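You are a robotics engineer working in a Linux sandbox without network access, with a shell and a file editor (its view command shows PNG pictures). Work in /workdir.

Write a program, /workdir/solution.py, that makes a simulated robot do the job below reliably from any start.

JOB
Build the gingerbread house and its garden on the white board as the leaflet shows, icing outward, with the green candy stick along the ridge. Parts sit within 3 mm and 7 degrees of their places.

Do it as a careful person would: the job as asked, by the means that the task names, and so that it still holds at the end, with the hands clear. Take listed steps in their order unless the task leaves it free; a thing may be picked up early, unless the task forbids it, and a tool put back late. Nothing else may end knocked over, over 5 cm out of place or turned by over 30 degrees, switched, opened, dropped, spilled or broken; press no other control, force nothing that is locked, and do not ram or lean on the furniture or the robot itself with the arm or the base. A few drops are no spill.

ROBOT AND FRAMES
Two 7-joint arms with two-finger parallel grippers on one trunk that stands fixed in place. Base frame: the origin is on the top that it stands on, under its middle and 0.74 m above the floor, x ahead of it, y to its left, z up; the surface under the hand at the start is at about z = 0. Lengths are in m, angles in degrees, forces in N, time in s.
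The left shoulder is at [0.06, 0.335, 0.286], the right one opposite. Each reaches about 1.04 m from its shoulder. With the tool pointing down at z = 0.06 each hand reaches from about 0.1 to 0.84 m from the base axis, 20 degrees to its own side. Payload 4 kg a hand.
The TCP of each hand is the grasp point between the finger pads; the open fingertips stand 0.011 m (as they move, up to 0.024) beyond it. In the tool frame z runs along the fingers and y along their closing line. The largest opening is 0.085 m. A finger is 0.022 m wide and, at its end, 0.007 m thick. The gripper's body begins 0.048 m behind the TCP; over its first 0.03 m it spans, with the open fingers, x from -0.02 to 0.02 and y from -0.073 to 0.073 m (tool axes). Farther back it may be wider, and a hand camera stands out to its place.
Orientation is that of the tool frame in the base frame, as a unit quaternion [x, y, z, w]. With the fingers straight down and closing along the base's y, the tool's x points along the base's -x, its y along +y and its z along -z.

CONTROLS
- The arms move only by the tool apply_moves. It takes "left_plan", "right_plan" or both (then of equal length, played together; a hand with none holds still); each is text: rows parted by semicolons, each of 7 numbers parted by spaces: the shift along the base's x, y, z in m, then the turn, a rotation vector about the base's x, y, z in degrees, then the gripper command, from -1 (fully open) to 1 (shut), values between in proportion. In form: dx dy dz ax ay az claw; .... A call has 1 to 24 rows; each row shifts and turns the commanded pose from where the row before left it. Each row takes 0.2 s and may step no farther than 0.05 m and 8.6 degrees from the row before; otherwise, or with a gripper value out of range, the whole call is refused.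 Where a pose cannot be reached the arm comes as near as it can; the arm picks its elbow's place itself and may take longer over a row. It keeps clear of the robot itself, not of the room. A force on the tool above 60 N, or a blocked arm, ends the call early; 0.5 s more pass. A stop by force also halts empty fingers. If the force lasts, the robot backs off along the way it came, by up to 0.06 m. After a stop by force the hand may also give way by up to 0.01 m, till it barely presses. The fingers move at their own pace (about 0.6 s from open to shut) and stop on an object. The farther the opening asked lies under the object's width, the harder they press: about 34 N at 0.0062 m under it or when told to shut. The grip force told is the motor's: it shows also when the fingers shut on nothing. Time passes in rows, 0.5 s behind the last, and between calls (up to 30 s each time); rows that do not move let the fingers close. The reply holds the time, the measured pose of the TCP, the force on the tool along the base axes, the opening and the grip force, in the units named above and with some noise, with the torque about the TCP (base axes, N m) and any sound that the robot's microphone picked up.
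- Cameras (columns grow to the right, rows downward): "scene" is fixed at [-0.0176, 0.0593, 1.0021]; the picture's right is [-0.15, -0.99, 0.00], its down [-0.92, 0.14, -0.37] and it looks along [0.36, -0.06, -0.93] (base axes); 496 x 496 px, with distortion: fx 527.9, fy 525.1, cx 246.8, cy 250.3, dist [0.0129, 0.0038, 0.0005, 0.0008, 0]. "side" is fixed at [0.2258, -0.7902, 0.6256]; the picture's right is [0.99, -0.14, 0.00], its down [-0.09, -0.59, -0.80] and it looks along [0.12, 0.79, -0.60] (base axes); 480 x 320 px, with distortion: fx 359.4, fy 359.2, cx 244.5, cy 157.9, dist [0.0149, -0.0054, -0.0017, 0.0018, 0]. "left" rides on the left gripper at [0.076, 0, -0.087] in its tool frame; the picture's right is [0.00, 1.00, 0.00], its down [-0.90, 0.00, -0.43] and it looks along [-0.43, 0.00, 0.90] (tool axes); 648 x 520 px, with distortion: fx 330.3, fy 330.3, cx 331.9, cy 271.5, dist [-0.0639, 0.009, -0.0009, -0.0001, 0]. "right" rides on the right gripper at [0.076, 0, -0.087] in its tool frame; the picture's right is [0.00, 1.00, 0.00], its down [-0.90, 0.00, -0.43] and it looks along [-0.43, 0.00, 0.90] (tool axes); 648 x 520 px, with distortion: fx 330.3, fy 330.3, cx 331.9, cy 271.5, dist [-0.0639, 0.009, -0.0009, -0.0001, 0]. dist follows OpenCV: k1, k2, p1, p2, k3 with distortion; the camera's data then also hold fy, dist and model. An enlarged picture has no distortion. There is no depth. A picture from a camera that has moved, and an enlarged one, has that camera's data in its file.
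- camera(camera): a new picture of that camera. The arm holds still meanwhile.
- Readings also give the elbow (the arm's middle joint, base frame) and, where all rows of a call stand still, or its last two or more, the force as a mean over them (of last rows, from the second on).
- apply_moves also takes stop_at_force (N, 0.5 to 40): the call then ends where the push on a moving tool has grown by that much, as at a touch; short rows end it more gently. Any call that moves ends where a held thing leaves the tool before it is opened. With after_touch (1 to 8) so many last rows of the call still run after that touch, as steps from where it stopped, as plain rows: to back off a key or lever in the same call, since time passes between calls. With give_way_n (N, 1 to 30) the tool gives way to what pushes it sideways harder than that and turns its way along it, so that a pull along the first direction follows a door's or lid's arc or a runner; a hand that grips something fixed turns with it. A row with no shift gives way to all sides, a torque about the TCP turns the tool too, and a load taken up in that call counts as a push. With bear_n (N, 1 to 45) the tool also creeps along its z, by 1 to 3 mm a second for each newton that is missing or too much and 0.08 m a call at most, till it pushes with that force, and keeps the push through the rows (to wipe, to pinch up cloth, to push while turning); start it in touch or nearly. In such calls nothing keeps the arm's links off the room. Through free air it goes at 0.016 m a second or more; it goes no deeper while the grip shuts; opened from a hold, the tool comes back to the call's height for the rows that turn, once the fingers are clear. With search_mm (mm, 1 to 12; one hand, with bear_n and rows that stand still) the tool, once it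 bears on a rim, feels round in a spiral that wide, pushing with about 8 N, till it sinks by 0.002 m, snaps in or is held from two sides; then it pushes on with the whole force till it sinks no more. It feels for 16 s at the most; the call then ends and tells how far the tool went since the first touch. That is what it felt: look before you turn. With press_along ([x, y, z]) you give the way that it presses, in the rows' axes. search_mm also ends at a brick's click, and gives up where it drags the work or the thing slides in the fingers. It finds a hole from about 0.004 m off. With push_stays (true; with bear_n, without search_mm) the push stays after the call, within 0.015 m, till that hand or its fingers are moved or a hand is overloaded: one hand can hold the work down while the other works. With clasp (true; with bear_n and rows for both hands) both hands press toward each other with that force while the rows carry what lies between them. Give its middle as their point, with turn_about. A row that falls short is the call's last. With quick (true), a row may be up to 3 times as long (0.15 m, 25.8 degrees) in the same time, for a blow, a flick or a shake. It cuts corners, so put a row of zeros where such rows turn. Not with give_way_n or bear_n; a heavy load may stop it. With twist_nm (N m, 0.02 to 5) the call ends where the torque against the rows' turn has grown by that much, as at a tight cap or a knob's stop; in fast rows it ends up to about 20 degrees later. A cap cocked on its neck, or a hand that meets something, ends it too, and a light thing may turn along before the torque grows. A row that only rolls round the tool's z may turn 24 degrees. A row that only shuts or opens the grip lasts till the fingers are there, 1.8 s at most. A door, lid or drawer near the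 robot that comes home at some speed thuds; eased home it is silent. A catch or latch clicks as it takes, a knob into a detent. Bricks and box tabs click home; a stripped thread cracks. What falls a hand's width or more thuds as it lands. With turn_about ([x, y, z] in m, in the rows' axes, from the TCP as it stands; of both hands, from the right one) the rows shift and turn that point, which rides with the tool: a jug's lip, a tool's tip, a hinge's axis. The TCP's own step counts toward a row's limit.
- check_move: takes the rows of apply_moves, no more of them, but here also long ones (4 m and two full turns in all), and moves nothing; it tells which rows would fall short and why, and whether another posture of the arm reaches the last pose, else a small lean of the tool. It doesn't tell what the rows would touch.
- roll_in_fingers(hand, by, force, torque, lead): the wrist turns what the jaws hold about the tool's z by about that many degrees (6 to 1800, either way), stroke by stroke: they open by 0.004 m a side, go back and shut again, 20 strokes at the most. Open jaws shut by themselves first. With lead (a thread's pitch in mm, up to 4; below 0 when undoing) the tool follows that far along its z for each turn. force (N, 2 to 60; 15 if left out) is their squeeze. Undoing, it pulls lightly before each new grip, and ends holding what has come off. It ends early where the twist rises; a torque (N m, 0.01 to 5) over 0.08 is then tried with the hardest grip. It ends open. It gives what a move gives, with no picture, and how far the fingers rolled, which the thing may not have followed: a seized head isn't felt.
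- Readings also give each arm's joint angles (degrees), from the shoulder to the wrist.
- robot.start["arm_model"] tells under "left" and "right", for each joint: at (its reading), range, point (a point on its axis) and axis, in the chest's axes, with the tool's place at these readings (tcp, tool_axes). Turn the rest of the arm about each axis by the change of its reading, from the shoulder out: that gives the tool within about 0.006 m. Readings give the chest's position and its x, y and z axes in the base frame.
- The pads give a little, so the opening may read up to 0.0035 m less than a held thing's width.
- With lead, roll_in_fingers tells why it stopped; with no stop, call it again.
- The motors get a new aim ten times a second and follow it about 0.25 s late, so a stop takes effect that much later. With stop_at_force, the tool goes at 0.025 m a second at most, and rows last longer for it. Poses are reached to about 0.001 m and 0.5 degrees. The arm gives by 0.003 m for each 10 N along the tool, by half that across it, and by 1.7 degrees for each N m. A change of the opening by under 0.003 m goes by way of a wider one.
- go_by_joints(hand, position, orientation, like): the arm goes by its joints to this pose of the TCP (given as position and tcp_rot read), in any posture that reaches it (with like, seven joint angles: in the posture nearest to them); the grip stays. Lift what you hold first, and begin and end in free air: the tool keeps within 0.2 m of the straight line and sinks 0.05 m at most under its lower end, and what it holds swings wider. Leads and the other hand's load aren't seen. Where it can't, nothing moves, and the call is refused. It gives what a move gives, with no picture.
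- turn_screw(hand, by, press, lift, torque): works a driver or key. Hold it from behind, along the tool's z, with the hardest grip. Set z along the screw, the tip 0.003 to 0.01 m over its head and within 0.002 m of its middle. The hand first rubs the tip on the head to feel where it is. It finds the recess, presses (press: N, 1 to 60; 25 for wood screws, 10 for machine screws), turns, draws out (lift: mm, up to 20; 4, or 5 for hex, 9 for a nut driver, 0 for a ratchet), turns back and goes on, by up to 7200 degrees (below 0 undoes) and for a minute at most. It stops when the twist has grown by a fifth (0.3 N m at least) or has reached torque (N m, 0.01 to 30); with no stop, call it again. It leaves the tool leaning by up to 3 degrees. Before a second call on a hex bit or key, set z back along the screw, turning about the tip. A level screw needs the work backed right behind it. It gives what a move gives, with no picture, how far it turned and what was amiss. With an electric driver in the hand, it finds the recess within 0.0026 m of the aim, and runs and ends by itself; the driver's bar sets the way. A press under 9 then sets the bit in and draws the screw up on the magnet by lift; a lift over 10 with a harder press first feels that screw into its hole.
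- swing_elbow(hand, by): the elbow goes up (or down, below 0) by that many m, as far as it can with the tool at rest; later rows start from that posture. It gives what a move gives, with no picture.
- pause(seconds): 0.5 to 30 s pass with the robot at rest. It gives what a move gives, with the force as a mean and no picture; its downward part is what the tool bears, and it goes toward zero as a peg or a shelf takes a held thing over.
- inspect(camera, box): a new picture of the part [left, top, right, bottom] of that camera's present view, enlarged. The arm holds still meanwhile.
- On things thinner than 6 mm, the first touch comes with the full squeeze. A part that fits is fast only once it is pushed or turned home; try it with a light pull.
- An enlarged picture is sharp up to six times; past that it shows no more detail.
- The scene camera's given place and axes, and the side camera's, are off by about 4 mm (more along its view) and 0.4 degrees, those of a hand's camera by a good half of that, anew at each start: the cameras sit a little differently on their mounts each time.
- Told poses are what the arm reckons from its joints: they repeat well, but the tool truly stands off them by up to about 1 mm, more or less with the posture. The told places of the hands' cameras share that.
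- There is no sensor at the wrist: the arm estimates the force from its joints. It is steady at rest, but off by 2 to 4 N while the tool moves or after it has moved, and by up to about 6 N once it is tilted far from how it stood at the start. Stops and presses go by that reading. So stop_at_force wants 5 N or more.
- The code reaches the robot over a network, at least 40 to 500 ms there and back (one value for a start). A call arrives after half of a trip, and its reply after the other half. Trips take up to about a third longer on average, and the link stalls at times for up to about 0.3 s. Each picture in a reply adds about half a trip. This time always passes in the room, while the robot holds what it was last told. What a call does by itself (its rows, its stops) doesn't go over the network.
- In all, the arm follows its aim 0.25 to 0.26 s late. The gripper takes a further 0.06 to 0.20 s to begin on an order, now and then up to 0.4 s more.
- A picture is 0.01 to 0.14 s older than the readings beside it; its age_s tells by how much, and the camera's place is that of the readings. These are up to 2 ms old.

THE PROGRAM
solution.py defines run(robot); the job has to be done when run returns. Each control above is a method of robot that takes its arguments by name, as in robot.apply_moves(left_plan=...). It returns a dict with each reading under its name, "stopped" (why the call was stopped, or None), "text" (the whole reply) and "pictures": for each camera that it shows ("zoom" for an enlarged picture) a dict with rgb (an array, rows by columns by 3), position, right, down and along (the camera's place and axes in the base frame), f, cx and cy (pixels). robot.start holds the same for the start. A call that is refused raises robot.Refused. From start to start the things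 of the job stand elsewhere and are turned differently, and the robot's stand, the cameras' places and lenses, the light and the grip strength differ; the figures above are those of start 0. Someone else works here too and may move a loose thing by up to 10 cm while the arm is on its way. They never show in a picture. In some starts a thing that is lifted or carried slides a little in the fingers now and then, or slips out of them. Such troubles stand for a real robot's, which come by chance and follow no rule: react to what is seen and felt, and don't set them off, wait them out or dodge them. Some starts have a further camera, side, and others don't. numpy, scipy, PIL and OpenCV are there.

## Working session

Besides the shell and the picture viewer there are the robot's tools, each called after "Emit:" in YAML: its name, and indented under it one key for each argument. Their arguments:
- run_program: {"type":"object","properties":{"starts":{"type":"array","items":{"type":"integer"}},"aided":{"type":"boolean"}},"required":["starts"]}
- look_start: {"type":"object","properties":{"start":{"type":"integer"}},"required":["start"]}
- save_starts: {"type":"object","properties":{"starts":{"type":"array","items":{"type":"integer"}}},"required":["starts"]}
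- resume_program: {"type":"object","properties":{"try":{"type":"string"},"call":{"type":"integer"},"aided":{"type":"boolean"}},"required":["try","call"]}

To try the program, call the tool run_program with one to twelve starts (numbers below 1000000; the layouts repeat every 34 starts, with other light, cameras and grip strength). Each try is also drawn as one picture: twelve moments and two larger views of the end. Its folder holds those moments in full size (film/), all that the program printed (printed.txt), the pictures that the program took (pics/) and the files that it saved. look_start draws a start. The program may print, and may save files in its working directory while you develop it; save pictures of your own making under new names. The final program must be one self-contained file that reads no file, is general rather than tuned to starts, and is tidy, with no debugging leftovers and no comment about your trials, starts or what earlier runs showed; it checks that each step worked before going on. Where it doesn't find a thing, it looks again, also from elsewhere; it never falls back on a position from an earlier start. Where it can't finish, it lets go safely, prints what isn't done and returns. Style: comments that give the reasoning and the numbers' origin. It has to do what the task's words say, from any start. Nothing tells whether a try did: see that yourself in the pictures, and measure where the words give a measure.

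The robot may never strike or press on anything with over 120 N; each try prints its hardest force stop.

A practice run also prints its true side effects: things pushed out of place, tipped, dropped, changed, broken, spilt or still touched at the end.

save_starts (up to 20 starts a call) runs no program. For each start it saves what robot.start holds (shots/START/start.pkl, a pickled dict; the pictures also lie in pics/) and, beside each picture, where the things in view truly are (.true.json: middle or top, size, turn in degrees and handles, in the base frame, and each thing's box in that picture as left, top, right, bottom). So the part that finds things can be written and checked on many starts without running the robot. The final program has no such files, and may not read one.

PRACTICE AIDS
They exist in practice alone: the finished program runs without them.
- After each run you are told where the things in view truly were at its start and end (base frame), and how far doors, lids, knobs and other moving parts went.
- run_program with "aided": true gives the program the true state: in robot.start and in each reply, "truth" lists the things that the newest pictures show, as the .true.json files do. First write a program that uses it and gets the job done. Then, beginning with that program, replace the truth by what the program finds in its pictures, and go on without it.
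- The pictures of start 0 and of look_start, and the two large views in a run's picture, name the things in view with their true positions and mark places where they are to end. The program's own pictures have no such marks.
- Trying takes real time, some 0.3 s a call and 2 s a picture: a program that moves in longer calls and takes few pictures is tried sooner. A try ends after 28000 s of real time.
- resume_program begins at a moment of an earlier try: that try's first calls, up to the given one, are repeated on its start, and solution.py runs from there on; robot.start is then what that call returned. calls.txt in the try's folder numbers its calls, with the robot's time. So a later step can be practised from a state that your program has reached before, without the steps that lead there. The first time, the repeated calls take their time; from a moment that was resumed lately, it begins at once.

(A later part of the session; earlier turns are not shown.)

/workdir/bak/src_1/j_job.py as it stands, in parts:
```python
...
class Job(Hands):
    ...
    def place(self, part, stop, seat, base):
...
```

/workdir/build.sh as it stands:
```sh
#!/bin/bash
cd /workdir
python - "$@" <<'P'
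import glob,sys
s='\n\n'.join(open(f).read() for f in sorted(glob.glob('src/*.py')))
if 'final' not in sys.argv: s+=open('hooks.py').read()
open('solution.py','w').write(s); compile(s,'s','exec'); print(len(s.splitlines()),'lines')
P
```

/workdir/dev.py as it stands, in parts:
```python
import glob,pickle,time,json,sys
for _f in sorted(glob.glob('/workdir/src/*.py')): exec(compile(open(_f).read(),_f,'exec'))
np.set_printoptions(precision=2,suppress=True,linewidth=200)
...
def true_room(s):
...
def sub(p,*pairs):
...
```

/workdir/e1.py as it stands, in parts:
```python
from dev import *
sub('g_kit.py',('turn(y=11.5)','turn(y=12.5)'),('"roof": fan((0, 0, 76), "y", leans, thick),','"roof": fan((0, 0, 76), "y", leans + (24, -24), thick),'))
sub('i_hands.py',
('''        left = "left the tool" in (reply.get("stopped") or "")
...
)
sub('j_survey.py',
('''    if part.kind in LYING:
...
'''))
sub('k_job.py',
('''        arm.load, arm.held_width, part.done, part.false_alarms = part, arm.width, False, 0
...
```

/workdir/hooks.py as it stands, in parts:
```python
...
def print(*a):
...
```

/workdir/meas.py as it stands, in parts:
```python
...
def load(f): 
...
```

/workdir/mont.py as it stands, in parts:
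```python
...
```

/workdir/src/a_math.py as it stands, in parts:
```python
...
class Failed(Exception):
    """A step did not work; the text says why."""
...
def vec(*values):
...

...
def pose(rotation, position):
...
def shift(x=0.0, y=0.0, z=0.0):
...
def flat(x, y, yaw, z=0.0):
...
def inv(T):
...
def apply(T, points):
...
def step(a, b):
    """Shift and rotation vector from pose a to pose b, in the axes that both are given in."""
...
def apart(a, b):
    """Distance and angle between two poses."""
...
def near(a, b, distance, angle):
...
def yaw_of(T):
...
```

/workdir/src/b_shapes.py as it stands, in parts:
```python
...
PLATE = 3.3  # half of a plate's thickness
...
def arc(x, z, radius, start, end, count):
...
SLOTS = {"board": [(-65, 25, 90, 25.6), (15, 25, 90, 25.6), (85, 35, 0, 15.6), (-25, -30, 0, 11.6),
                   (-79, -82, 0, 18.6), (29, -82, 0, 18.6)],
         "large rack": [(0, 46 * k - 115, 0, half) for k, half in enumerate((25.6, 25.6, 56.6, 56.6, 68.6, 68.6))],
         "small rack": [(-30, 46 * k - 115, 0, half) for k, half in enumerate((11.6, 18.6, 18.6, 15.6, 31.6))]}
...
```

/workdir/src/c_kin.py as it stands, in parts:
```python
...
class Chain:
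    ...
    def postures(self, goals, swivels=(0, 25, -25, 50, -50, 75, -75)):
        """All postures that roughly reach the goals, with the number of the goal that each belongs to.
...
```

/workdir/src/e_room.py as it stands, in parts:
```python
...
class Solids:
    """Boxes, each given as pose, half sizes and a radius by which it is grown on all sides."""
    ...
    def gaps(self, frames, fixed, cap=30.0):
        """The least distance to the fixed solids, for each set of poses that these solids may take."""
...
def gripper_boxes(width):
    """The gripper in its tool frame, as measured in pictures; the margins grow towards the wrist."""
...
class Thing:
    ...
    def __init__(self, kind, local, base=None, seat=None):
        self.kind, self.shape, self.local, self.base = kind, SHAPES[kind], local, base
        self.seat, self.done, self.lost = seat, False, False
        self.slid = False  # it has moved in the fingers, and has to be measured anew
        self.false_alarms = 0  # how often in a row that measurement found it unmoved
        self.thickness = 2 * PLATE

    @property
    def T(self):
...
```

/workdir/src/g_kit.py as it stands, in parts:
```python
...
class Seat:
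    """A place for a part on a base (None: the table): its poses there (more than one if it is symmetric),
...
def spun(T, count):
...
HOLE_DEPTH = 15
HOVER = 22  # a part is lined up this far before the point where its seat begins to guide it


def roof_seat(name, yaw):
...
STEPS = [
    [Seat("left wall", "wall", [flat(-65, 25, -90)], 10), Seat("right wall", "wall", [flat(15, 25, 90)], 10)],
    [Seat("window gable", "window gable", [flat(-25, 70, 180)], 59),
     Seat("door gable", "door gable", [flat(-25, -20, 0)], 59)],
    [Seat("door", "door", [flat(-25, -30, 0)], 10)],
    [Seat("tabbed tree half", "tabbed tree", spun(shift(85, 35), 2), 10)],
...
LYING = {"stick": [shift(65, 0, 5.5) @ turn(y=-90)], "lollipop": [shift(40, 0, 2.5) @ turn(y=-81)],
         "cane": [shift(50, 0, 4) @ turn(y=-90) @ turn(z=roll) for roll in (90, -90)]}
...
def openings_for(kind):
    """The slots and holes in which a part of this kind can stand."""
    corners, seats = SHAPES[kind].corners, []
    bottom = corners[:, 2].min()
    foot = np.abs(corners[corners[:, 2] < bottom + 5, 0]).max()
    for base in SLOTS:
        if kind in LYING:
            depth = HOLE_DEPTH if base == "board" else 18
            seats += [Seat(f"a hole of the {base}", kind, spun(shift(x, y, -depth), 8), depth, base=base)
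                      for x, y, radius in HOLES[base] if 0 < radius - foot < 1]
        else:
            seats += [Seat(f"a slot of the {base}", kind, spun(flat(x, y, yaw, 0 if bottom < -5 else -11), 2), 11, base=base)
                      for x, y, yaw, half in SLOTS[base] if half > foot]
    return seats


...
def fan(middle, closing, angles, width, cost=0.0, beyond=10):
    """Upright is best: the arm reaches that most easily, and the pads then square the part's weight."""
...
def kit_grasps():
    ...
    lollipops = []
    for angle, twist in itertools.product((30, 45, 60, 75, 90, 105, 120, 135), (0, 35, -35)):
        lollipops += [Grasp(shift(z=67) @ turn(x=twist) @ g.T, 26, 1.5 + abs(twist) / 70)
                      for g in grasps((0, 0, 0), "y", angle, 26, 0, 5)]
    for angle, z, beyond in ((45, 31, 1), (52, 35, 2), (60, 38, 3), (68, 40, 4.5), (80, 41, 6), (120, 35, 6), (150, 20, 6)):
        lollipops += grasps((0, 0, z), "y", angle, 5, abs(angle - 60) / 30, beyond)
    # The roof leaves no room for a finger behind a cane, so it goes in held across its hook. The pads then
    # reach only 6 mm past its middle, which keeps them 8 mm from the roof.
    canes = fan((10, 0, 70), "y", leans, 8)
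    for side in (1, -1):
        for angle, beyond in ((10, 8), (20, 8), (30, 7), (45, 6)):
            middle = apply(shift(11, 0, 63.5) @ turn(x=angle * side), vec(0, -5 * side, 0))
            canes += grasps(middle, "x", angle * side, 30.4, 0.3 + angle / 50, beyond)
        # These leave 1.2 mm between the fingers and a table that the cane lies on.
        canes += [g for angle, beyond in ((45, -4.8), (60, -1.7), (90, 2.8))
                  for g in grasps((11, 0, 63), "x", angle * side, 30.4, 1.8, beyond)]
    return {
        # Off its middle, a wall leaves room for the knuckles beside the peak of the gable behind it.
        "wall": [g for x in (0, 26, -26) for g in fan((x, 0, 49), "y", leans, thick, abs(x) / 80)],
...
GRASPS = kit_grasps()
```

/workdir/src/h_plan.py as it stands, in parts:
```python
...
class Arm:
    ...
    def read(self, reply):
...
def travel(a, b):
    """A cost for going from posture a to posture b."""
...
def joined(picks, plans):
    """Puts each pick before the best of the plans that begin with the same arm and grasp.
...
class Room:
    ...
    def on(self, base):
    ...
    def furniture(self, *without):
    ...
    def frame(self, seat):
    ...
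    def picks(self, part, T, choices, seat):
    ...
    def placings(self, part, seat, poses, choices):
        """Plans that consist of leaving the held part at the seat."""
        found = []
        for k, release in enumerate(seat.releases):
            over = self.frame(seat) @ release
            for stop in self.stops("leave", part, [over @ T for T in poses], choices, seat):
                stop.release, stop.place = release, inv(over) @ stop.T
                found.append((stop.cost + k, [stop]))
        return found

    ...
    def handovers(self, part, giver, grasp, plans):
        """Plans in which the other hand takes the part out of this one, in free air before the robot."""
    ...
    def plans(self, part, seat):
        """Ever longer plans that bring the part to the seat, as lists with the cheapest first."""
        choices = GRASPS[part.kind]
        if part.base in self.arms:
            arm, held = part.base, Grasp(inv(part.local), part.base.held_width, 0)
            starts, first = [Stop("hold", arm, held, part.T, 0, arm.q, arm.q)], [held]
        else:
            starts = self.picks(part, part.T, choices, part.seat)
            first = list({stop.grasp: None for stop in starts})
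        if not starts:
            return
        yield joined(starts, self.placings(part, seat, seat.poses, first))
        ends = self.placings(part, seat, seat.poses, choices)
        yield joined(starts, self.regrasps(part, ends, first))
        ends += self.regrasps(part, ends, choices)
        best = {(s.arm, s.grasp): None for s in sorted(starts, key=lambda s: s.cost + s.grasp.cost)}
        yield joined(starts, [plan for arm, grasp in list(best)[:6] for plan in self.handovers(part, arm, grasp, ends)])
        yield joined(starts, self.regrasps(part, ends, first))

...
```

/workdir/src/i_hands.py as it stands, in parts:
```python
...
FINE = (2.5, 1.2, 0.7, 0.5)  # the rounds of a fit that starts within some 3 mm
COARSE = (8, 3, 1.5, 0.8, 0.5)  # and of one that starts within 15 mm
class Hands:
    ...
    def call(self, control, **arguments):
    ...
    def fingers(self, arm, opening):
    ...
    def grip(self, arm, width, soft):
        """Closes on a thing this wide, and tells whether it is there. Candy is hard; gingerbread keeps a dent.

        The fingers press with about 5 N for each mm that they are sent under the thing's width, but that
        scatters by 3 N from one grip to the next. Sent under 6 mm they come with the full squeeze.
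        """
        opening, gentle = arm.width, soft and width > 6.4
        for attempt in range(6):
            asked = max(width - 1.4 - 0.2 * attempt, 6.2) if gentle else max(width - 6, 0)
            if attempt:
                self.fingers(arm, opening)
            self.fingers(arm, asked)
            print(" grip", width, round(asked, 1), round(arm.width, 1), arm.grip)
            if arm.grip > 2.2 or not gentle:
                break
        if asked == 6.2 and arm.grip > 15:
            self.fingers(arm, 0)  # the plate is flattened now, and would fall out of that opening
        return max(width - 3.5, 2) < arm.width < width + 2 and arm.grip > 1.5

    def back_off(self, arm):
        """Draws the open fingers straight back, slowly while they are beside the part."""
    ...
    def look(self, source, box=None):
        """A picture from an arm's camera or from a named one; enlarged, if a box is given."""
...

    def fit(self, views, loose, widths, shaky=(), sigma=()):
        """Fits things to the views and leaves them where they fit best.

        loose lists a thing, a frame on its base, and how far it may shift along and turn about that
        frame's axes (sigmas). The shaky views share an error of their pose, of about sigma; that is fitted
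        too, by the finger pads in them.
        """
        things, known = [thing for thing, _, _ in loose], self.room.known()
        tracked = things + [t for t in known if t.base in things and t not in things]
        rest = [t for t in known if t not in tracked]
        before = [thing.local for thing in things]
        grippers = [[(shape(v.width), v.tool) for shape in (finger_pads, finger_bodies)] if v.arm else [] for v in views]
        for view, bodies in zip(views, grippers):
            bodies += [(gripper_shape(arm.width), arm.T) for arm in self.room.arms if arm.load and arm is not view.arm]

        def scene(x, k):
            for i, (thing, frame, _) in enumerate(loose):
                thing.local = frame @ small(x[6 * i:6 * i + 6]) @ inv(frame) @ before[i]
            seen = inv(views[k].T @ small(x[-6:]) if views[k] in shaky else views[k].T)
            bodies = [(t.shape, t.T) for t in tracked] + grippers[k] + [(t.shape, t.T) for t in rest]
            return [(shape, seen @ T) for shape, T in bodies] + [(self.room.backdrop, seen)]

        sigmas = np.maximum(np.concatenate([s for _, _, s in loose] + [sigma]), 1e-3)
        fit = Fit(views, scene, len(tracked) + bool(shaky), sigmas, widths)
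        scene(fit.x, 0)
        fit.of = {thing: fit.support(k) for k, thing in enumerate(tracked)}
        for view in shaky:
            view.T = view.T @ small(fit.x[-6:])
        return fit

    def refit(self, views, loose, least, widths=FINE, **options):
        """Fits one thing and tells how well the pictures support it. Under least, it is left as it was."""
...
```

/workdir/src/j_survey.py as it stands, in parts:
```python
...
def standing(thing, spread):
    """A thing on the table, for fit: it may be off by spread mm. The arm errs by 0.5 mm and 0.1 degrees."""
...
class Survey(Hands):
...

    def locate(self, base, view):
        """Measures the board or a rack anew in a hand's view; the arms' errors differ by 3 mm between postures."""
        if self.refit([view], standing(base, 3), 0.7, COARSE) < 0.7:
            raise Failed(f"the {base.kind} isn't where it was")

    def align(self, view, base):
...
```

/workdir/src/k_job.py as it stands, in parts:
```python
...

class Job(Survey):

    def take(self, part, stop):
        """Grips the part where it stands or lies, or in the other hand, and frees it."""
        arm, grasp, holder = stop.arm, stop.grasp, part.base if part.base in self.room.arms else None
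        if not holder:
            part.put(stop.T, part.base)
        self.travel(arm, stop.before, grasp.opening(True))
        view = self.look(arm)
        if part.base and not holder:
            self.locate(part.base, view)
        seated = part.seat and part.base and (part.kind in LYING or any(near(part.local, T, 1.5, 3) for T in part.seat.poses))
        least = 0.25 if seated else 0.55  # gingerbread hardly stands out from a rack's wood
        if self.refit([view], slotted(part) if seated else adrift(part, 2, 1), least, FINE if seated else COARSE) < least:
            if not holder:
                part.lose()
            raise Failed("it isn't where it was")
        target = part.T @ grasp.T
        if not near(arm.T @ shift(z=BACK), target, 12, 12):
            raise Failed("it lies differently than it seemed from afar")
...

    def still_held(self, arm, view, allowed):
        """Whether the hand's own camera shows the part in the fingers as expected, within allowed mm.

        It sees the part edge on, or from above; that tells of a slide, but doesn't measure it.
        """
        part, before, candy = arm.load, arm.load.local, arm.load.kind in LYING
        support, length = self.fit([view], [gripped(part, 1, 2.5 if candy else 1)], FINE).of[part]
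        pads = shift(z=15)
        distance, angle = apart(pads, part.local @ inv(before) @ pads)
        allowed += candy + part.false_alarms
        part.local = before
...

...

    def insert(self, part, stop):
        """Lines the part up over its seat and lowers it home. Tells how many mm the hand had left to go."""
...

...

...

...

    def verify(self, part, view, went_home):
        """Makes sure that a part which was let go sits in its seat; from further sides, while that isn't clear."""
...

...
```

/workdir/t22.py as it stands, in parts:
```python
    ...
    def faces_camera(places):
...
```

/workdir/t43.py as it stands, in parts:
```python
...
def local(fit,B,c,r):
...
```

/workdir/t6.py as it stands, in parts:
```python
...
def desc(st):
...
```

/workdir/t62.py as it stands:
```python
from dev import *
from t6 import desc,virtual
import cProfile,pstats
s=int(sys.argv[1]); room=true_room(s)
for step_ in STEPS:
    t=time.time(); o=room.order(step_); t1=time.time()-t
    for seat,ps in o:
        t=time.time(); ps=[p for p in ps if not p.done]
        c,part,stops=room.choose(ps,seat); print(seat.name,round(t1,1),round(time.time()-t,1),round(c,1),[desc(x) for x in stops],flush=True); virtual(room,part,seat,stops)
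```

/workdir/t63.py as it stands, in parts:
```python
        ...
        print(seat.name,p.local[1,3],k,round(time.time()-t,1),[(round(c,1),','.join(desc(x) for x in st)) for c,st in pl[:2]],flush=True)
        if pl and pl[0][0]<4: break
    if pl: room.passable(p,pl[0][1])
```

```bash
cd /workdir && export OMP_NUM_THREADS=1 && cat > t64.py <<'P'
from dev import *
from t6 import desc,virtual
import collections
s=int(sys.argv[1]); room=true_room(s)
for k,t in room.things.items(): print(k,t.T[:2,3].round(),round(yaw_of(t.T)))
for g in STEPS[:-1]:
    for seat in g:
        p=next(p for p in room.parts if p.kind==seat.kind and not p.done); p.local,p.base,p.done,p.seat=seat.poses[0],room.things['board'],True,seat
def summ(st):
    d={}
    for x in st:
        k=desc(x)+'%+d'%np.sign(x.grasp.T[1,2]+x.grasp.T[0,2])+'c%+d'%np.sign(x.grasp.T[1,0])+('f' if x.grasp.cost==1.8 else ''); d[k]=min(d.get(k,9),round(float(x.cost),1))
    return d
for p in [p for p in room.parts if p.kind=='cane']: print('pick',summ(room.picks(p,p.T,GRASPS['cane'],p.seat)))
for seat in STEPS[-1][:2]: print(seat.name,summ([st[0] for c,st in room.placings(p,seat,seat.poses,GRASPS['cane'])]))
P
python t64.py 24; mkdir -p /tmp/old && python - <<'P'
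s=open('/workdir/dev.py').read().replace("/workdir/src/*.py","/workdir/bak/src_7/*.py"); open('/tmp/old/dev.py','w').write(s)
import shutil
for f in ('t6.py','t64.py','mont.py'): shutil.copy('/workdir/'+f,'/tmp/old/')
P
cd /tmp/old && python t64.py 24 | tail -4; python t6.py 24
```

```text
board [ 376. -239.] -84
large rack [247.  34.] -98
small rack [ 232. -495.] -86
leaflet [ 530. -297.] -92
pick {'tLx45-1c-1f': 0.2, 'tLx45-1c+1f': 0.2, 'tLx60-1c-1f': 0.2, 'tLx60-1c+1f': 0.2, 'tRy0+1c+0': 1.6, 'tRy0+1c+1': 1.5, 'tRy15-1c+0': 0.2, 'tRy15-1c+1': 0.2, 'tRy30-1c+0': 0.2, 'tRy30-1c+1': 0.0, 'tRy45-1c+0': 0.6, 'tRy45-1c+1': 0.5, 'tRx10+1c-1': 0.2, 'tRx10+1c+1': 0.2, 'tRx20+1c-1': 0.0, 'tRx20+1c+1': 0.2, 'tRx30+1c-1': 0.0, 'tRx30+1c+1': 0.2, 'tRx45+1c-1': 0.0, 'tRx45+1c+1': 0.2, 'tRx45+1c-1f': 0.0, 'tRx45+1c+1f': 0.2, 'tRx60+1c-1f': 0.3, 'tRx60+1c+1f': 0.3}
pick {'tLx45-1c-1': 0.2, 'tLx45-1c+1': 0.2, 'tLx45-1c-1f': 0.2, 'tLx45-1c+1f': 0.2, 'tLx60-1c-1f': 0.2, 'tLx60-1c+1f': 0.2, 'tRy0+1c+0': 0.4, 'tRy0+1c+1': 0.4, 'tRy15-1c+0': 0.0, 'tRy15-1c+1': 0.0, 'tRy30-1c+0': 0.2, 'tRy30-1c+1': 0.0, 'tRy45-1c+0': 0.2, 'tRy45-1c+1': 0.0, 'tRx10+1c-1': 0.0, 'tRx10+1c+1': 0.0, 'tRx20+1c-1': 0.0, 'tRx20+1c+1': 0.1, 'tRx30+1c-1': 0.0, 'tRx30+1c+1': 0.2, 'tRx45+1c-1': 0.0, 'tRx45+1c+1': 0.2, 'tRx45+1c-1f': 0.0, 'tRx45+1c+1f': 0.2, 'tRx60+1c-1f': 0.4, 'tRx60+1c+1f': 0.4, 'tRx10-1c-1': 1.9, 'tRx10-1c+1': 1.9}
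left cane {'lLx10-1c-1': 0.2, 'lLx10-1c+1': 0.2, 'lLx20-1c-1': 0.0, 'lLx20-1c+1': 0.0, 'lLx45-1c-1': 0.2, 'lLx45-1c+1': 0.2, 'lLx45-1c-1f': 0.3, 'lLx45-1c+1f': 0.3, 'lLx60-1c-1f': 1.1, 'lLx60-1c+1f': 1.1}
right cane {'lLx10+1c-1': 0.2, 'lLx10+1c+1': 0.2}
pick {'tLx45-1c-1f': 0.2, 'tLx45-1c+1f': 0.2, 'tLx60-1c-1f': 0.2, 'tLx60-1c+1f': 0.2, 'tRy0+1c+0': 1.6, 'tRy0+1c+1': 1.5, 'tRy15-1c+0': 0.2, 'tRy15-1c+1': 0.2, 'tRy30-1c+0': 0.2, 'tRy30-1c+1': 0.0, 'tRy45-1c+0': 0.2, 'tRy45-1c+1': 0.0, 'tRx15+1c-1': 0.0, 'tRx15+1c+1': 0.2, 'tRx30+1c-1': 0.0, 'tRx30+1c+1': 0.2, 'tRx45+1c-1': 0.0, 'tRx45+1c+1': 0.2, 'tRx4+1c-1': 0.8, 'tRx4+1c+1': 0.8, 'tRx45+1c-1f': 0.0, 'tRx45+1c+1f': 0.2, 'tRx60+1c-1f': 0.3, 'tRx60+1c+1f': 0.3}
pick {'tLx45-1c-1': 0.2, 'tLx45-1c+1': 0.2, 'tLx45-1c-1f': 0.2, 'tLx45-1c+1f': 0.2, 'tLx60-1c-1f': 0.2, 'tLx60-1c+1f': 0.2, 'tRy0+1c+0': 0.4, 'tRy0+1c+1': 0.4, 'tRy15-1c+0': 0.0, 'tRy15-1c+1': 0.0, 'tRy30-1c+0': 0.2, 'tRy30-1c+1': 0.0, 'tRy45-1c+0': 0.2, 'tRy45-1c+1': 0.0, 'tRx15+1c-1': 0.0, 'tRx15+1c+1': 0.0, 'tRx30+1c-1': 0.0, 'tRx30+1c+1': 0.2, 'tRx45+1c-1': 0.0, 'tRx45+1c+1': 0.2, 'tRx4+1c-1': 0.1, 'tRx4+1c+1': 0.1, 'tRx45+1c-1f': 0.0, 'tRx45+1c+1f': 0.2, 'tRx60+1c-1f': 0.4, 'tRx60+1c+1f': 0.4, 'tRx4-1c-1': 1.0, 'tRx4-1c+1': 1.0}
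left cane {'lLx15-1c-1': 0.1, 'lLx15-1c+1': 0.1, 'lLx45-1c-1': 0.3, 'lLx45-1c+1': 0.3, 'lLx4-1c-1': 0.2, 'lLx4-1c+1': 0.2, 'lLx45-1c-1f': 0.3, 'lLx45-1c+1f': 0.3, 'lLx60-1c-1f': 1.1, 'lLx60-1c+1f': 1.1, 'lRx4-1c-1': 1.5, 'lRx4-1c+1': 1.5}
right cane {'lLx15+1c-1': 0.1, 'lLx15+1c+1': 0.1, 'lLx4+1c-1': 0.2, 'lLx4+1c+1': 0.2, 'lRx4+1c-1': 2.9, 'lRx4+1c+1': 2.9}
24: . . . . [door:5.2 tRy30,lRy30,tLx15,lLx15 1s] . . . . . . . . [right cane:5.2 tRx4,lRx4 2s] . 76s
```

View /workdir/shots/24/pics/000_scene.png

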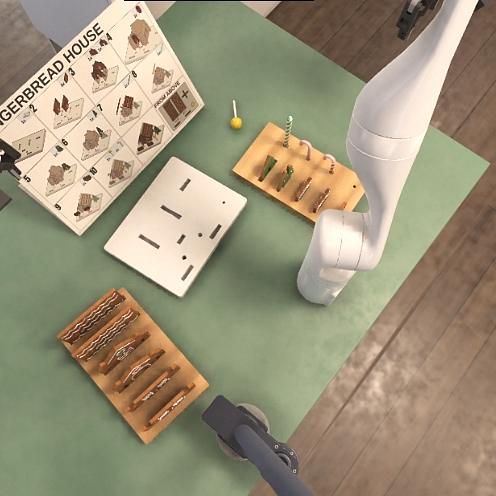

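```bash
cd /workdir && export OMP_NUM_THREADS=1 && python - <<'P'
from dev import sub
sub('g_kit.py',
('''((10, 8), (20, 8), (30, 7), (45, 6)):''','''((3, 8), (10, 8), (20, 8), (30, 7), (45, 6)):'''),
('''    canes = fan((10, 0, 70), "y", leans, 8)
''','''    canes = fan((10, 0, 70), "y", leans, 8) + fan((0, 0, 33), "y", (-60, -80), 8, 0, 3)
'''))
P
python t51.py | head -4; python t64.py 24 | tail -2; timeout 280 python t62.py 24 | tail -3; tail -4 o1.txt
```

```text
left cane 30.4 [ 0.   -0.05 -1.  ] [-0.   -1.    0.05] [11.    4.57 55.25] 0.36 1.5 1.6
left cane 30.4 [ 0.   -0.05 -1.  ] [-0.    1.   -0.05] [11.    4.57 55.25] 0.36 1.5 1.6
left cane 30.4 [ 0.   -0.17 -0.98] [-0.   -0.98  0.17] [11.    3.53 54.75] 0.5 5.1 6.1
left cane 30.4 [ 0.   -0.17 -0.98] [-0.    0.98 -0.17] [11.    3.53 54.75] 0.5 5.1 6.1
left cane {'lLx3-1c-1': 1.2, 'lLx3-1c+1': 1.2, 'lLx10-1c-1': 0.2, 'lLx10-1c+1': 0.2, 'lLx20-1c-1': 0.0, 'lLx20-1c+1': 0.0, 'lLx45-1c-1': 0.2, 'lLx45-1c+1': 0.2, 'lLx45-1c-1f': 0.3, 'lLx45-1c+1f': 0.3, 'lLx60-1c-1f': 1.1, 'lLx60-1c+1f': 1.1, 'lRx3-1c-1': 2.3, 'lRx3-1c+1': 2.3}
right cane {'lLx3+1c-1': 1.2, 'lLx3+1c+1': 1.2, 'lLx10+1c-1': 0.2, 'lLx10+1c+1': 0.2, 'lRx3+1c-1': 3.3, 'lRx3+1c+1': 3.3}
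left cane 183.8 17.5 6.3 ['tRy15', 'lRy15', 'tRx3', 'lRx3']
right cane 183.8 2.1 4.5 ['tRx3', 'lRx3']
lollipop 183.8 1.1 2.1 ['tRy60', 'lRy60']
26: [door 4.6 lRy45,lRx30 g3] [lollipop 6.2 lLy120h,lRy60 g15] 21s
28: [door 7.4 lLy30,lLx30 g3] [right can 4.1 lRy0,lLx20 g8] 125s
30: [right can 2.6 lLy0,lLx10 g5] 18s
32: 15s
```

```bash
cd /workdir && export OMP_NUM_THREADS=1 && python - <<'P'
from dev import sub
sub('g_kit.py',
('''((3, 8), (10, 8), (20, 8), (30, 7), (45, 6)):''','''((5, 8), (10, 8), (20, 8), (30, 7), (45, 6)):'''))
P
python t51.py | head -1; python t64.py 24 | tail -2; sed -i 's/if pl and pl\[0\]\[0\]<4: break/if pl: room.passable(p,pl[0][1])/; /^    if pl: room.passable/d' t63.py; timeout 250 python t63.py 24 | cut -c1-200
```

```text
left cane 30.4 [ 0.   -0.09 -1.  ] [-0.   -1.    0.09] [11.    4.28 55.09] 0.4 2.5 3.1
left cane {'lLx5-1c-1': 0.8, 'lLx5-1c+1': 0.8, 'lLx10-1c-1': 0.2, 'lLx10-1c+1': 0.2, 'lLx20-1c-1': 0.0, 'lLx20-1c+1': 0.0, 'lLx45-1c-1': 0.2, 'lLx45-1c+1': 0.2, 'lLx45-1c-1f': 0.3, 'lLx45-1c+1f': 0.3, 'lLx60-1c-1f': 1.1, 'lLx60-1c+1f': 1.1, 'lRx5-1c-1': 2.2, 'lRx5-1c+1': 2.2}
right cane {'lLx5+1c-1': 0.8, 'lLx5+1c+1': 0.8, 'lLx10+1c-1': 0.2, 'lLx10+1c+1': 0.2}
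left cane -50.0 0 0.1 [(np.float64(3.5), 'tLx45,lLx45'), (np.float64(3.5), 'tLx45,lLx45')]
   passable False 3.2 ['tLx45', 'lLx45']
left cane -50.0 1 4.9 [(np.float64(6.1), 'tRy30,lRy30,tRx5,lRx5'), (np.float64(6.1), 'tRy15,lRy15,tRx5,lRx5')]
   passable True 1.1 ['tRy30', 'lRy30', 'tRx5', 'lRx5']
left cane -50.0 2 8.2 [(np.float64(10.0), 'tRy30,oRy30,tLy60,lLy60,tRx5,lRx5'), (np.float64(10.1), 'tRy30,oRy30,tLy60,lLy60,tRx5,lRx5')]
   passable True 2.2 ['tRy30', 'oRy30', 'tLy60', 'lLy60', 'tRx5', 'lRx5']
left cane -50.0 3 15.1 [(np.float64(6.1), 'tRy30,lRy30,tRx5,lRx5'), (np.float64(6.1), 'tRy15,lRy15,tRx5,lRx5')]
   passable True 0.9 ['tRy30', 'lRy30', 'tRx5', 'lRx5']
left cane 10.0 0 0.1 [(np.float64(2.8), 'tLx45,lLx45'), (np.float64(2.8), 'tLx45,lLx45')]
   passable False 2.2 ['tLx45', 'lLx45']
left cane 10.0 1 4.0 [(np.float64(4.4), 'tRy15,lRy15,tLx45,lLx45'), (np.float64(4.5), 'tRy15,lRy15,tLx45,lLx45')]
   passable False 4.6 ['tRy15', 'lRy15', 'tLx45', 'lLx45']
left cane 10.0 2 11.0 []
left cane 10.0 3 15.7 [(np.float64(4.4), 'tRy15,lRy15,tLx45,lLx45'), (np.float64(4.5), 'tRy15,lRy15,tLx45,lLx45')]
   passable False 4.2 ['tRy15', 'lRy15', 'tLx45', 'lLx45']
right cane -50.0 0 0.1 []
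right cane -50.0 1 0.6 [(np.float64(8.9), 'tRx5,lRx5,tLx10,lLx10'), (np.float64(9.0), 'tRx5,lRx5,tLx10,lLx10')]
   passable True 1.7 ['tRx5', 'lRx5', 'tLx10', 'lLx10']
right cane -50.0 2 2.8 []
right cane -50.0 3 3.4 [(np.float64(8.9), 'tRx5,lRx5,tLx10,lLx10'), (np.float64(9.0), 'tRx5,lRx5,tLx10,lLx10')]
   passable True 1.0 ['tRx5', 'lRx5', 'tLx10', 'lLx10']
right cane 10.0 0 0.1 []
right cane 10.0 1 0.6 [(np.float64(8.3), 'tRx5,lRx5,tLx10,lLx10'), (np.float64(8.5), 'tRx5,lRx5,tLx10,lLx10')]
   passable True 1.3 ['tRx5', 'lRx5', 'tLx10', 'lLx10']
right cane 10.0 2 2.5 []
right cane 10.0 3 3.3 [(np.float64(8.3), 'tRx5,lRx5,tLx10,lLx10'), (np.float64(8.5), 'tRx5,lRx5,tLx10,lLx10')]
   passable True 1.5 ['tRx5', 'lRx5', 'tLx10', 'lLx10']
```

```bash
cd /workdir && export OMP_NUM_THREADS=1 && python - <<'P'
from dev import sub
sub('h_plan.py',
('''        yield joined(starts, [plan for arm, grasp in list(best)[:6] for plan in self.handovers(part, arm, grasp, ends)])
''','''        handovers = filter(None, (self.handovers(part, arm, grasp, ends) for arm, grasp in best))
        yield joined(starts, sum(itertools.islice(handovers, 6), []))
'''),
('found.append((stop.cost + k, [stop]))','found.append((stop.cost + 1.5 * k, [stop]))'))
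sub('g_kit.py',
('''HOVER = 22  # a part is lined up this far before the point where its seat begins to guide it
''','''HOVER = 22  # a part is lined up this far before the point where its seat begins to guide it
HALF_IN = (np.eye(4), shift(z=5))  # a plate that is half way in its slot drops home by itself
'''),
('''Seat("door", "door", [flat(-25, -30, 0)], 10)''','''Seat("door", "door", [flat(-25, -30, 0)], 10, releases=HALF_IN)'''),
('''            seats += [Seat(f"a slot of the {base}", kind, spun(flat(x, y, yaw, 0 if bottom < -5 else -11), 2), 11, base=base)
                      for x, y, yaw, half in SLOTS[base] if half > foot]''',
'''            seats += [Seat(f"a slot of the {base}", kind, spun(flat(x, y, yaw, 0 if bottom < -5 else -11), 2), 11,
                           releases=HALF_IN, base=base) for x, y, yaw, half in SLOTS[base] if half > foot]'''))
sub('i_hands.py',
('''        The fingers press with about 5 N for each mm that they are sent under the thing's width, but that
        scatters by 3 N from one grip to the next. Sent under 6 mm they come with the full squeeze.
        """
        opening, gentle = arm.width, soft and width > 6.4
        for attempt in range(6):
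            asked = max(width - 1.4 - 0.2 * attempt, 6.2) if gentle else max(width - 6, 0)
            if attempt:
                self.fingers(arm, opening)
            self.fingers(arm, asked)
            print(" grip", width, round(asked, 1), round(arm.width, 1), arm.grip)
            if arm.grip > 2.2 or not gentle:
                break
        if asked == 6.2 and arm.grip > 15:
            self.fingers(arm, 0)  # the plate is flattened now, and would fall out of that opening
        return max(width - 3.5, 2) < arm.width < width + 2 and arm.grip > 1.5
''','''        The fingers press harder the further they are sent under the thing's width; 2 mm give about 2.5 N.
        Sent under 6 mm they come with the full squeeze, so a plate is asked for no less than 6.2 mm.
        """
        opening, gentle = arm.width, soft and width > 6.4
        for attempt in range(6):
            asked = max(width - 2 - 0.8 * attempt, 6.2) if gentle else max(width - 6, 0)
            if attempt:
                self.fingers(arm, opening)
            self.fingers(arm, asked)
            print(" grip", width, round(asked, 1), round(arm.width, 1), arm.grip)
            if asked == 6.2 and arm.grip > 15:
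                self.fingers(arm, 0)  # the plate is flattened now, and would fall out of that opening
            elif arm.width > width + 1 or gentle and arm.grip > 7.5:
                self.call("pause", seconds=2)  # now and then the fingers are late, or overshoot and come back
                print(" paused", round(arm.width, 1), arm.grip)
            if arm.grip > (2.2 if asked == 6.2 else 1.5) or not gentle:
                break
        return max(width - 5, 2) < arm.width < width + 2 and arm.grip > 1.5
'''),
('''    def fit(self, views, loose, widths, shaky=(), sigma=()):''','''    def fit(self, views, loose, widths, shaky=(), sigma=(), bare=False):'''),
('''        too, by the finger pads in them.
''','''        too, by the finger pads in them. What stands on a thing counts with it, unless that is fitted bare.
'''),
('''[t for t in known if t.base in things and t not in things]''','''[t for t in known if t.base in things and t not in things and not bare]'''))
sub('j_survey.py',
('''    def locate(self, base, view):
        """Measures the board or a rack anew in a hand's view; the arms' errors differ by 3 mm between postures."""
        if self.refit([view], standing(base, 3), 0.7, COARSE) < 0.7:
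            raise Failed(f"the {base.kind} isn't where it was")
''','''    def locate(self, base, view, bare=False):
        """Measures the board or a rack anew in a hand's view; the arms' errors differ by 3 mm between postures.

        The parts on it help to find it, but lean a little; its openings are best measured bare.
        """
        if self.refit([view], standing(base, 3), 0.7, COARSE) < 0.7:
            raise Failed(f"the {base.kind} isn't where it was")
        if bare:
            self.refit([view], standing(base, 1), 0.7, FINE[1:], bare=True)
'''))
P
timeout 250 python t63.py 24 | cut -c1-200 | grep -A1 " 2 "
```

```text
left cane -50.0 2 9.2 [(np.float64(10.0), 'tRy30,oRy30,tLy60,lLy60,tRx5,lRx5'), (np.float64(10.1), 'tRy30,oRy30,tLy60,lLy60,tRx5,lRx5')]
   passable True 1.9 ['tRy30', 'oRy30', 'tLy60', 'lLy60', 'tRx5', 'lRx5']
--
left cane 10.0 2 12.7 [(np.float64(8.9), 'tRy30,oRy30,tLy60,lLy60,tRx5,lRx5'), (np.float64(9.0), 'tRy30,oRy30,tLy60,lLy60,tRx5,lRx5')]
   passable True 1.2 ['tRy30', 'oRy30', 'tLy60', 'lLy60', 'tRx5', 'lRx5']
--
right cane -50.0 2 3.1 []
right cane -50.0 3 3.8 [(np.float64(8.9), 'tRx5,lRx5,tLx10,lLx10'), (np.float64(9.0), 'tRx5,lRx5,tLx10,lLx10')]
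--
right cane 10.0 2 3.1 []
right cane 10.0 3 4.0 [(np.float64(8.3), 'tRx5,lRx5,tLx10,lLx10'), (np.float64(8.5), 'tRx5,lRx5,tLx10,lLx10')]
```

```bash
cd /workdir && export OMP_NUM_THREADS=1 && python - <<'P'
from dev import sub
s=open('src/k_job.py').read()
a=s.index('    def insert(self, part, stop):'); b=s.index('    def verify(self, part, view, went_home):')
new='''    def aim(self, part, stop, height=0.0, aside=(0, 0, 0)):
        """The tool's pose that holds the part this high over its seat, and aside of it in the part's own axes."""
        over = self.room.frame(stop.seat) @ shift(*-height * stop.seat.way) @ stop.release
        return over @ stop.place @ shift(*aside) @ inv(part.local)

    def shortfall(self, part, stop):
        """How far the part has still to go into its seat; a roof is measured at its holes."""
        point = vec(0, 0, 36.7 * (part.kind == "roof"))
        way = self.room.frame(stop.seat)[:3, :3] @ stop.seat.way
        return (apply(self.aim(part, stop) @ part.local, point) - apply(part.T, point)) @ way

    def line_up(self, part, stop, aside):
        """Brings the part to 2 mm before its seat. The arm stops up to 1 mm off; each step takes out what the last one left."""
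        way = self.room.frame(stop.seat)[:3, :3] @ stop.seat.way
        for height in (9, 5.5, 2, 4, 2):
            target = self.aim(part, stop, stop.seat.depth + height, aside)
            if self.slide(stop.arm, target, pace=3, stop_at_force=7) or not near(stop.arm.T, target, 3, 2.5):
                print("  early stop", height)
                return False
            miss = step(part.T, target @ part.local)[:3]
            if height == 2 and np.linalg.norm(np.cross(miss, way)) < 0.5:
                break
        print("  line", np.round(aside, 1), miss.round(1))
        return True

    def push(self, part, stop, aside):
        """Lowers the part from there, and tells whether it went home.

        Gingerbread is held so lightly that it slides in the fingers when it meets a rim, and the hand goes on.
        """
        arm, seat = stop.arm, stop.seat
        if faces_camera(part):
            # The fingers are close to the foot here, so it must not slide far: a first push only tries the slot.
            self.slide(arm, self.aim(part, stop, seat.depth - 4 - stop.release[2, 3], aside), pace=2.5, stop_at_force=7)
            if self.slide_of(arm, self.look(arm)) > 2:
                return False
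        self.slide(arm, self.aim(part, stop, -1, aside), pace=2.5 if seat.depth < 30 else 4, stop_at_force=7)
        view, short = self.look(arm), self.shortfall(part, stop)
        print(" in", round(short, 1), step(arm.T, self.aim(part, stop)).round(1))
        if part.kind == "roof" and seat.base == "board":
            # A roof that lies on the lugs only rocks between the pads; the view tells its gap to 0.6 mm.
            held = part.local
            self.locate(self.room.things["board"], view)
            support = self.refit([view], (part, pose(held[:3, :3], (0, 0, 15)), (1, 0.3, 1, 2, 1, 1)), 0)
            short, part.local = self.shortfall(part, stop), held
            print("  gap", round(short, 1))
            return support > 0.6 and short < 1.5
        return self.still_held(arm, view, 3.5) and self.shortfall(part, stop) < 3 + 2 * faces_camera(part)

    def insert(self, part, stop, view):
        """Puts the part into its seat; after a miss it is tried a little to the side. Tells whether it is fully home."""
        arm, seat, asides = stop.arm, stop.seat, sidesteps(part, stop.seat)
        fingers, fixed = Solids(gripper_boxes(arm.width + 4)), Solids(self.room.furniture())
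        for _ in asides:
            if not self.still_held(arm, view, 1.6):
                raise Failed("it has slid in the fingers")
            aside = asides[part.misses % len(asides)]
            gap, gap_aside = (fingers.gaps(self.aim(part, stop, 0, a) @ fingers.T, fixed)[0] for a in ((0, 0, 0), aside))
            if gap < -1.5 or not near(arm.T, self.aim(part, stop, seat.depth + HOVER), 30, 25):
                raise Failed("it has shifted too far in the fingers")
            if gap_aside > min(gap - 1, 2.5):
                if self.line_up(part, stop, aside) and self.push(part, stop, aside):
                    return True
                # Halfway down a cross slot it can't fall any more, and mostly drops home once it is let go.
                if seat.depth > 50 and self.shortfall(part, stop) < 35:
                    return False
                way = self.room.frame(seat)[:3, :3] @ seat.way
                self.slide(arm, shift(*way * (self.shortfall(part, stop) - seat.depth - HOVER)) @ arm.T, pace=5)
                view = self.look(arm)
                # Seen edge on, the slide of an upright plate can't be ruled out.
                part.slid |= part.kind not in LYING and part.kind != "roof" and not faces_camera(part)
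            part.misses += 1
            if part.slid:
                break
        raise Failed("it didn't go in")

    def leave(self, part, stop):
        arm, seat, base = stop.arm, stop.seat, self.room.things.get(stop.seat.base)
        self.travel(arm, stop.before)
        view = self.look(arm)
        if base:
            self.locate(base, view, bare=stop.place[2, 3] <= 0 and seat.depth < 30)
        home = self.insert(part, stop, view)
        arm.load, part.local, part.base, part.seat, part.slid, part.misses = None, stop.place, base, seat, False, 0
        self.fingers(arm, stop.grasp.opening(False))
        self.back_off(arm)
        self.verify(part, self.look(arm), home)

'''
s=s[:a]+new+s[b:]
open('src/k_job.py','w').write(s)
sub('k_job.py',
('''class Job(Survey):
''','''def faces_camera(part):
    """Whether this is a plate that is held across, by its side edges; the hand's camera then sees its face."""
    return part.kind not in LYING and abs(part.local[1, 0]) > 0.7


def sidesteps(part, seat):
    """Where a part is tried in turn, off its aim in its own axes. The chamfers catch it from about 1.5 mm away."""
    if part.kind in LYING:
        rings = arc(0, 0, 2.2, 0, 600, 6) + arc(0, 0, 4.2, 0, 1296, 10) if seat.depth > 10 else []
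        return [(0, 0, 0)] + [(x, y, 0) for x, y in rings]
    if part.kind == "roof" and seat.base == "board":
        return [(0, 0, 0), (0, 0, 1.5), (0, 0, -1.5), (1.2, 0, 0), (-1.2, 0, 0), (0, 0, 3)]
    return [(0, 0, 0), (0, 0.8, 0), (0, -0.8, 0)]


class Job(Survey):
'''),
('''            self.locate(part.base, view)
        seated''','''            self.locate(part.base, view, bare=not any(part.seat in seats for seats in STEPS))
        seated'''),
('''    def still_held(self, arm, view, allowed):
        """Whether the hand's own camera shows the part in the fingers as expected, within allowed mm.

        It sees the part edge on, or from above; that tells of a slide, but doesn't measure it.
        """
        part, before, candy = arm.load, arm.load.local, arm.load.kind in LYING
''','''    def slide_of(self, arm, view):
        """Measures how far a plate that faces the hand's camera has slid along its height, and takes that into account."""
        part, before, tries = arm.load, arm.load.local, []
        for slide in (0, 5, -5, 10, -10):
            part.local = before @ shift(z=slide)
            tries.append((self.refit([view], (part, part.local @ shift(z=18), (0.2, 0.6, 3, 3, 0.5, 1)), 0), part.local))
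            if tries[-1][0] > 0.94:
                break
        support, found = max(tries, key=lambda item: item[0])
        distance, part.slid = apart(before, found)[0], support < 0.86
        part.local = before if part.slid or distance < 1.5 else found
        print(" slide", round(support, 2), step(np.eye(4), inv(before) @ found).round(1))
        return np.inf if part.slid else distance

    def still_held(self, arm, view, allowed):
        """Whether the hand's own camera shows the part in the fingers as expected, within allowed mm.

        Mostly it sees the part edge on, or from above; that tells of a slide, but doesn't measure it.
        """
        part, before, candy = arm.load, arm.load.local, arm.load.kind in LYING
        if faces_camera(part) and not part.false_alarms:
            return self.slide_of(arm, view) < np.inf
'''))
sub('e_room.py',('''        self.thickness = 2 * PLATE
''','''        self.misses = 0  # how often it has missed its seat
        self.thickness = 2 * PLATE
'''))
P
./build.sh; (timeout 550 python mock.py 1 > o1.txt 2>&1 &); timeout 550 python mock.py 20 slide:5 2>&1 | tail; cat o1.txt
```

```text
2341 lines
157 !! door: it has slid in the fingers
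171 !! door: it didn't go in
185 !! door: it didn't go in
199 !! door: it didn't go in
213 !! door: it didn't go in
227 !! door: it didn't go in
241 !! door: it didn't go in
255 !! door: it didn't go in
ABORT
mock 20 clock 387 bad [('door', np.float64(32.1)), ('tabbed tree half', np.float64(225.7)), ('pointed tree half', np.float64(226.9)), ('left roof', np.float64(247.6)), ('right roof', np.float64(249.3)), ('candy stick', np.float64(321.1)), ('left fence', np.float64(407.3)), ('right fence', np.float64(361.7)), ('left cane', np.float64(422.5)), ('right cane', np.float64(400.0)), ('lollipop', np.float64(228.6))]
254 !! right roof: no arm can take it to its place
260 !! right roof: no arm can take it to its place
260 not done: right roof, candy stick, left fence, right fence, left cane, right cane, lollipop
mock 1 clock 448 bad [('right roof', np.float64(5.8)), ('candy stick', np.float64(404.3)), ('left fence', np.float64(252.7)), ('right fence', np.float64(355.8)), ('left cane', np.float64(332.4)), ('right cane', np.float64(411.2)), ('lollipop', np.float64(262.9))]
```

```bash
cd /workdir && grep -v "refit [bls]" runs/999_start1/out.txt | tail -32 | cut -c1-170; echo; grep -v "refit [bls]" runs/999_start20/out.txt | sed -n '/plan door/,$p' | head -56 | cut -c1-170
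```

```text
 208   357 f83   refit roof 1.0 268 [ 0.  -0.1  0.1  0.1  0.  -0.1]
 210   361 f83  at [-0.  0.  0.  0. -0. -0.]
 211   362 f83  grip 6.6 6.2 6.7 7.0
 216   372 f85  held 1.0 170 0.2 0.1 False
 219   376 f85   line [0 0 0] [ 0. -0. -0.]
 221   378 f85  in -1.0 [ 0.2 -0.7  0.7  0.   0.  -0. ]
 221   378 f87   refit roof 1.0 111 [-0.1 -0.4 -0.2  0.3  0.1  0. ]
 221   378 f87   gap -1.0
 224   380 f89   refit roof 1.0 148 [ 0.  -0.1 -0.1  0.2  0.2  0.2]
 224   380 f89  verify 1 [ 0.2 -0.2 -0.2  0.2  0.2  0.2]
 224   380 f89  verify 1 [ 0.2 -0.2 -0.2  0.2  0.2  0.2]
 224   380 f89 plan right roof 3.2 [('leave', 'left', 'right roof')] 6.6 [ 0.  0. -1.] [ 0.  0. 67.]
 232   400 f92   refit roof 1.0 268 [ 0.  -0.   0.1  0.1 -0.   0. ]
 234   404 f92  at [-0. -0.  0. -0. -0.  0.]
 235   405 f92  grip 6.6 6.2 6.7 7.0
 239   412 f94  held 1.0 142 0.3 0.0 False
 242   416 f94   line [0 0 0] [-0. -0.  0.]
 244   418 f94  in -1.0 [-0.2  0.7  0.7 -0.   0.  -0. ]
 244   418 f96   refit roof 1.0 143 [-0.1  0.2 -0.2 -0.1 -0.  -0. ]
 244   418 f96   gap -1.0
 247   421 f98   refit roof 0.7 175 [-1.8  0.3 -1.2 -0.2  0.9  0.1]
 254   439 f100   refit roof 0.74 409 [-2.3 -0.3 -0.8 -0.8  7.  -0.4]
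 254   439 f101   refit roof 1.0 457 [ -9.9   0.2 -10.2  -0.2  12.2   0.2]
 254   439 f101  verify 2 [ 4.6  0.2  2.9 -0.2 12.2  0.2]
 254   439 f101 !! right roof: no arm can take it to its place
 260   448 f101 over board 0.98 0.98 [2. 0.]
 260   448 f101 over large rack 1.0 1.0 [2. 0.]
 260   448 f101 over small rack 0.97 0.96 [1. 0.]
 260   448 f101 over leaflet 1.0 1.0 [1. 0.]
 260   448 f101 !! right roof: no arm can take it to its place
 260   448 f101 not done: right roof, candy stick, left fence, right fence, left cane, right cane, lollipop
 260   448 f101 real 60 cpu 60

  97   168 f37 plan door gable 0.4 [('leave', 'right', 'door gable')] 6.6 [ 0.  0. -1.] [ 0.  0. 76.]
 101   174 f40   refit door gable 1.0 248 [ 0.1  0.1  0.   0.1  0.  -0. ]
 103   179 f40  at [-0.  0. -0. -0. -0. -0.]
 104   179 f40  grip 6.6 6.2 6.7 7.0
 109   188 f42  held 1.0 122 0.2 0.1 False
 112   192 f42   line [0 0 0] [0. 0. 0.]
 114   196 f42  in -0.9 [-0.1  0.1  0.9  0.   0.   0. ]
 114   196 f43  held 1.0 128 0.4 0.1 False
 117   199 f45   refit door gable 1.0 164 [-0.  -0.  -0.  -0.1 -0.   0. ]
 117   199 f45  verify 1 [-0.   0.1 -0.  -0.1 -0.   0. ]
 117   199 f45  verify 1 [-0.   0.1 -0.  -0.1 -0.   0. ]
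 117   199 f45 plan door 6.8 [('leave', 'left', 'a slot of the large rack'), ('take', 'right', 'a slot of the large rack'), ('leave', 'right', 'door')] 32 [ 0.   -0.26 -0
 125   220 f48   refit door 1.0 134 [ 0.1  0.   0.  -0.1  0.   0.1]
 127   224 f48  at [ 0. -0. -0. -0.  0. -0.]
 128   225 f48  grip 32 30.0 32.0 7.0
 132   232 f51   refit door 1.0 155 [ 1.9  0.   6.5 -0.  -0.1 -0. ]
 132   232 f51  slide 1.0 [ 0.   0.2 -6.8 -0.1 -0.   0. ]
 135   235 f51   line [0 0 0] [ 0. -0. -0.]
 137   237 f52   refit door 1.0 132 [ 0.2 -0.  -0.  -0.   0.4 -0.1]
 137   237 f52  slide 1.0 [-0.   0.2 -0.   0.4  0.   0.1]
 139   238 f52  in -1.0 [ 0. -0.  1.  0.  0.  0.]
 139   238 f53   refit door 0.68 119 [ 1.8 -0.  -2.2  0.1  7.5  0. ]
 139   238 f54   refit door 0.67 117 [ 3.1 -0.   2.5  0.1  7.4 -0. ]
 139   238 f55   refit door 1.0 117 [-0.7 -0.  -4.8  0.1  1.3 -0. ]
 139   238 f55  slide 1.0 [-0.   0.5 -0.2  1.3  0.1  0. ]
 142   241 f57   refit door 1.0 138 [-0.1  0.4 -0.   0.1  0.  -0. ]
 142   241 f57  verify 1 [-0.1  0.4 -0.   0.1  0.  -0. ]
 142   241 f57  verify 1 [-0.1  0.4 -0.   0.1  0.  -0. ]
 142   241 f57 plan door 4.7 [('leave', 'right', 'door')] 32 [ 0.    0.26 -0.97] [ 0. -6.  7.]
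 150   260 f60   refit door 1.0 145 [-0.2  0.2 -0.   0.9 -0.   0. ]
 152   264 f60  at [ 0. -0.  0.  0. -0. -0.]
 153   265 f60  grip 32 30.0 32.0 7.0
 157   272 f63   refit door 0.0 0 [-0. -0.  0. -0.  0. -0.]
 157   272 f64   refit door 0.0 0 [-0. -0.  0. -0.  0. -0.]
 157   272 f65   refit door 0.0 0 [ 0.  0.  0. -0.  0. -0.]
 157   272 f66   refit door 0.19 42 [ 0.2  0.  -0.5  0.   0.2  0. ]
 157   272 f67   refit door 0.0 0 [-0. -0.  0. -0.  0. -0.]
 157   272 f67  slide 0.19 [ 0.   0.  10.6  0.2  0.  -0. ]
 157   272 f67 !! door: it has slid in the fingers
 161   276 f68   fingers [  1.   126.96]
 161   276 f69   refit door 1.0 189 [-0.6 -0.   0.8  0.2 -0.9 -1.1]
 161   276 f70   refit door 1.0 177 [-0.   0.   0.   0.  -0.  -0.2]
 161   276 f71   refit door 1.0 192 [-0.   0.1  0.1 -0.1 -0.1  0.3]
 161   276 f71  measured [-0.3  0.1  1.1  0.1 -1.  -1. ]
 161   276 f71 plan door 1.7 [('leave', 'right', 'door')] 32.022253207054206 [ 0.    0.28 -0.96] [-0. -6.  8.]
 164   281 f74  held 0.0 0 0.0 0.0 False
 167   285 f74   line [0 0 0] [0. 0. 0.]
 169   286 f75   refit door 0.0 0 [-0.  0.  0.  0.  0.  0.]
 169   286 f76   refit door 0.0 0 [-0.  0.  0.  0.  0.  0.]
 169   286 f77   refit door 0.0 0 [-0.  0.  0.  0.  0.  0.]
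 169   286 f78   refit door 0.0 0 [-0.  0.  0.  0.  0.  0.]
 169   286 f79   refit door 0.0 0 [-0.  0.  0.  0.  0.  0.]
 169   286 f79  slide 0.0 [ 0.  0. -0.  0.  0. -0.]
 171   288 f79 !! door: it didn't go in
 175   293 f80   fingers [  1.   128.15]
 175   293 f81   refit door 1.0 182 [ 0.1  0.  -0.1  0.   0.2 -0.3]
```

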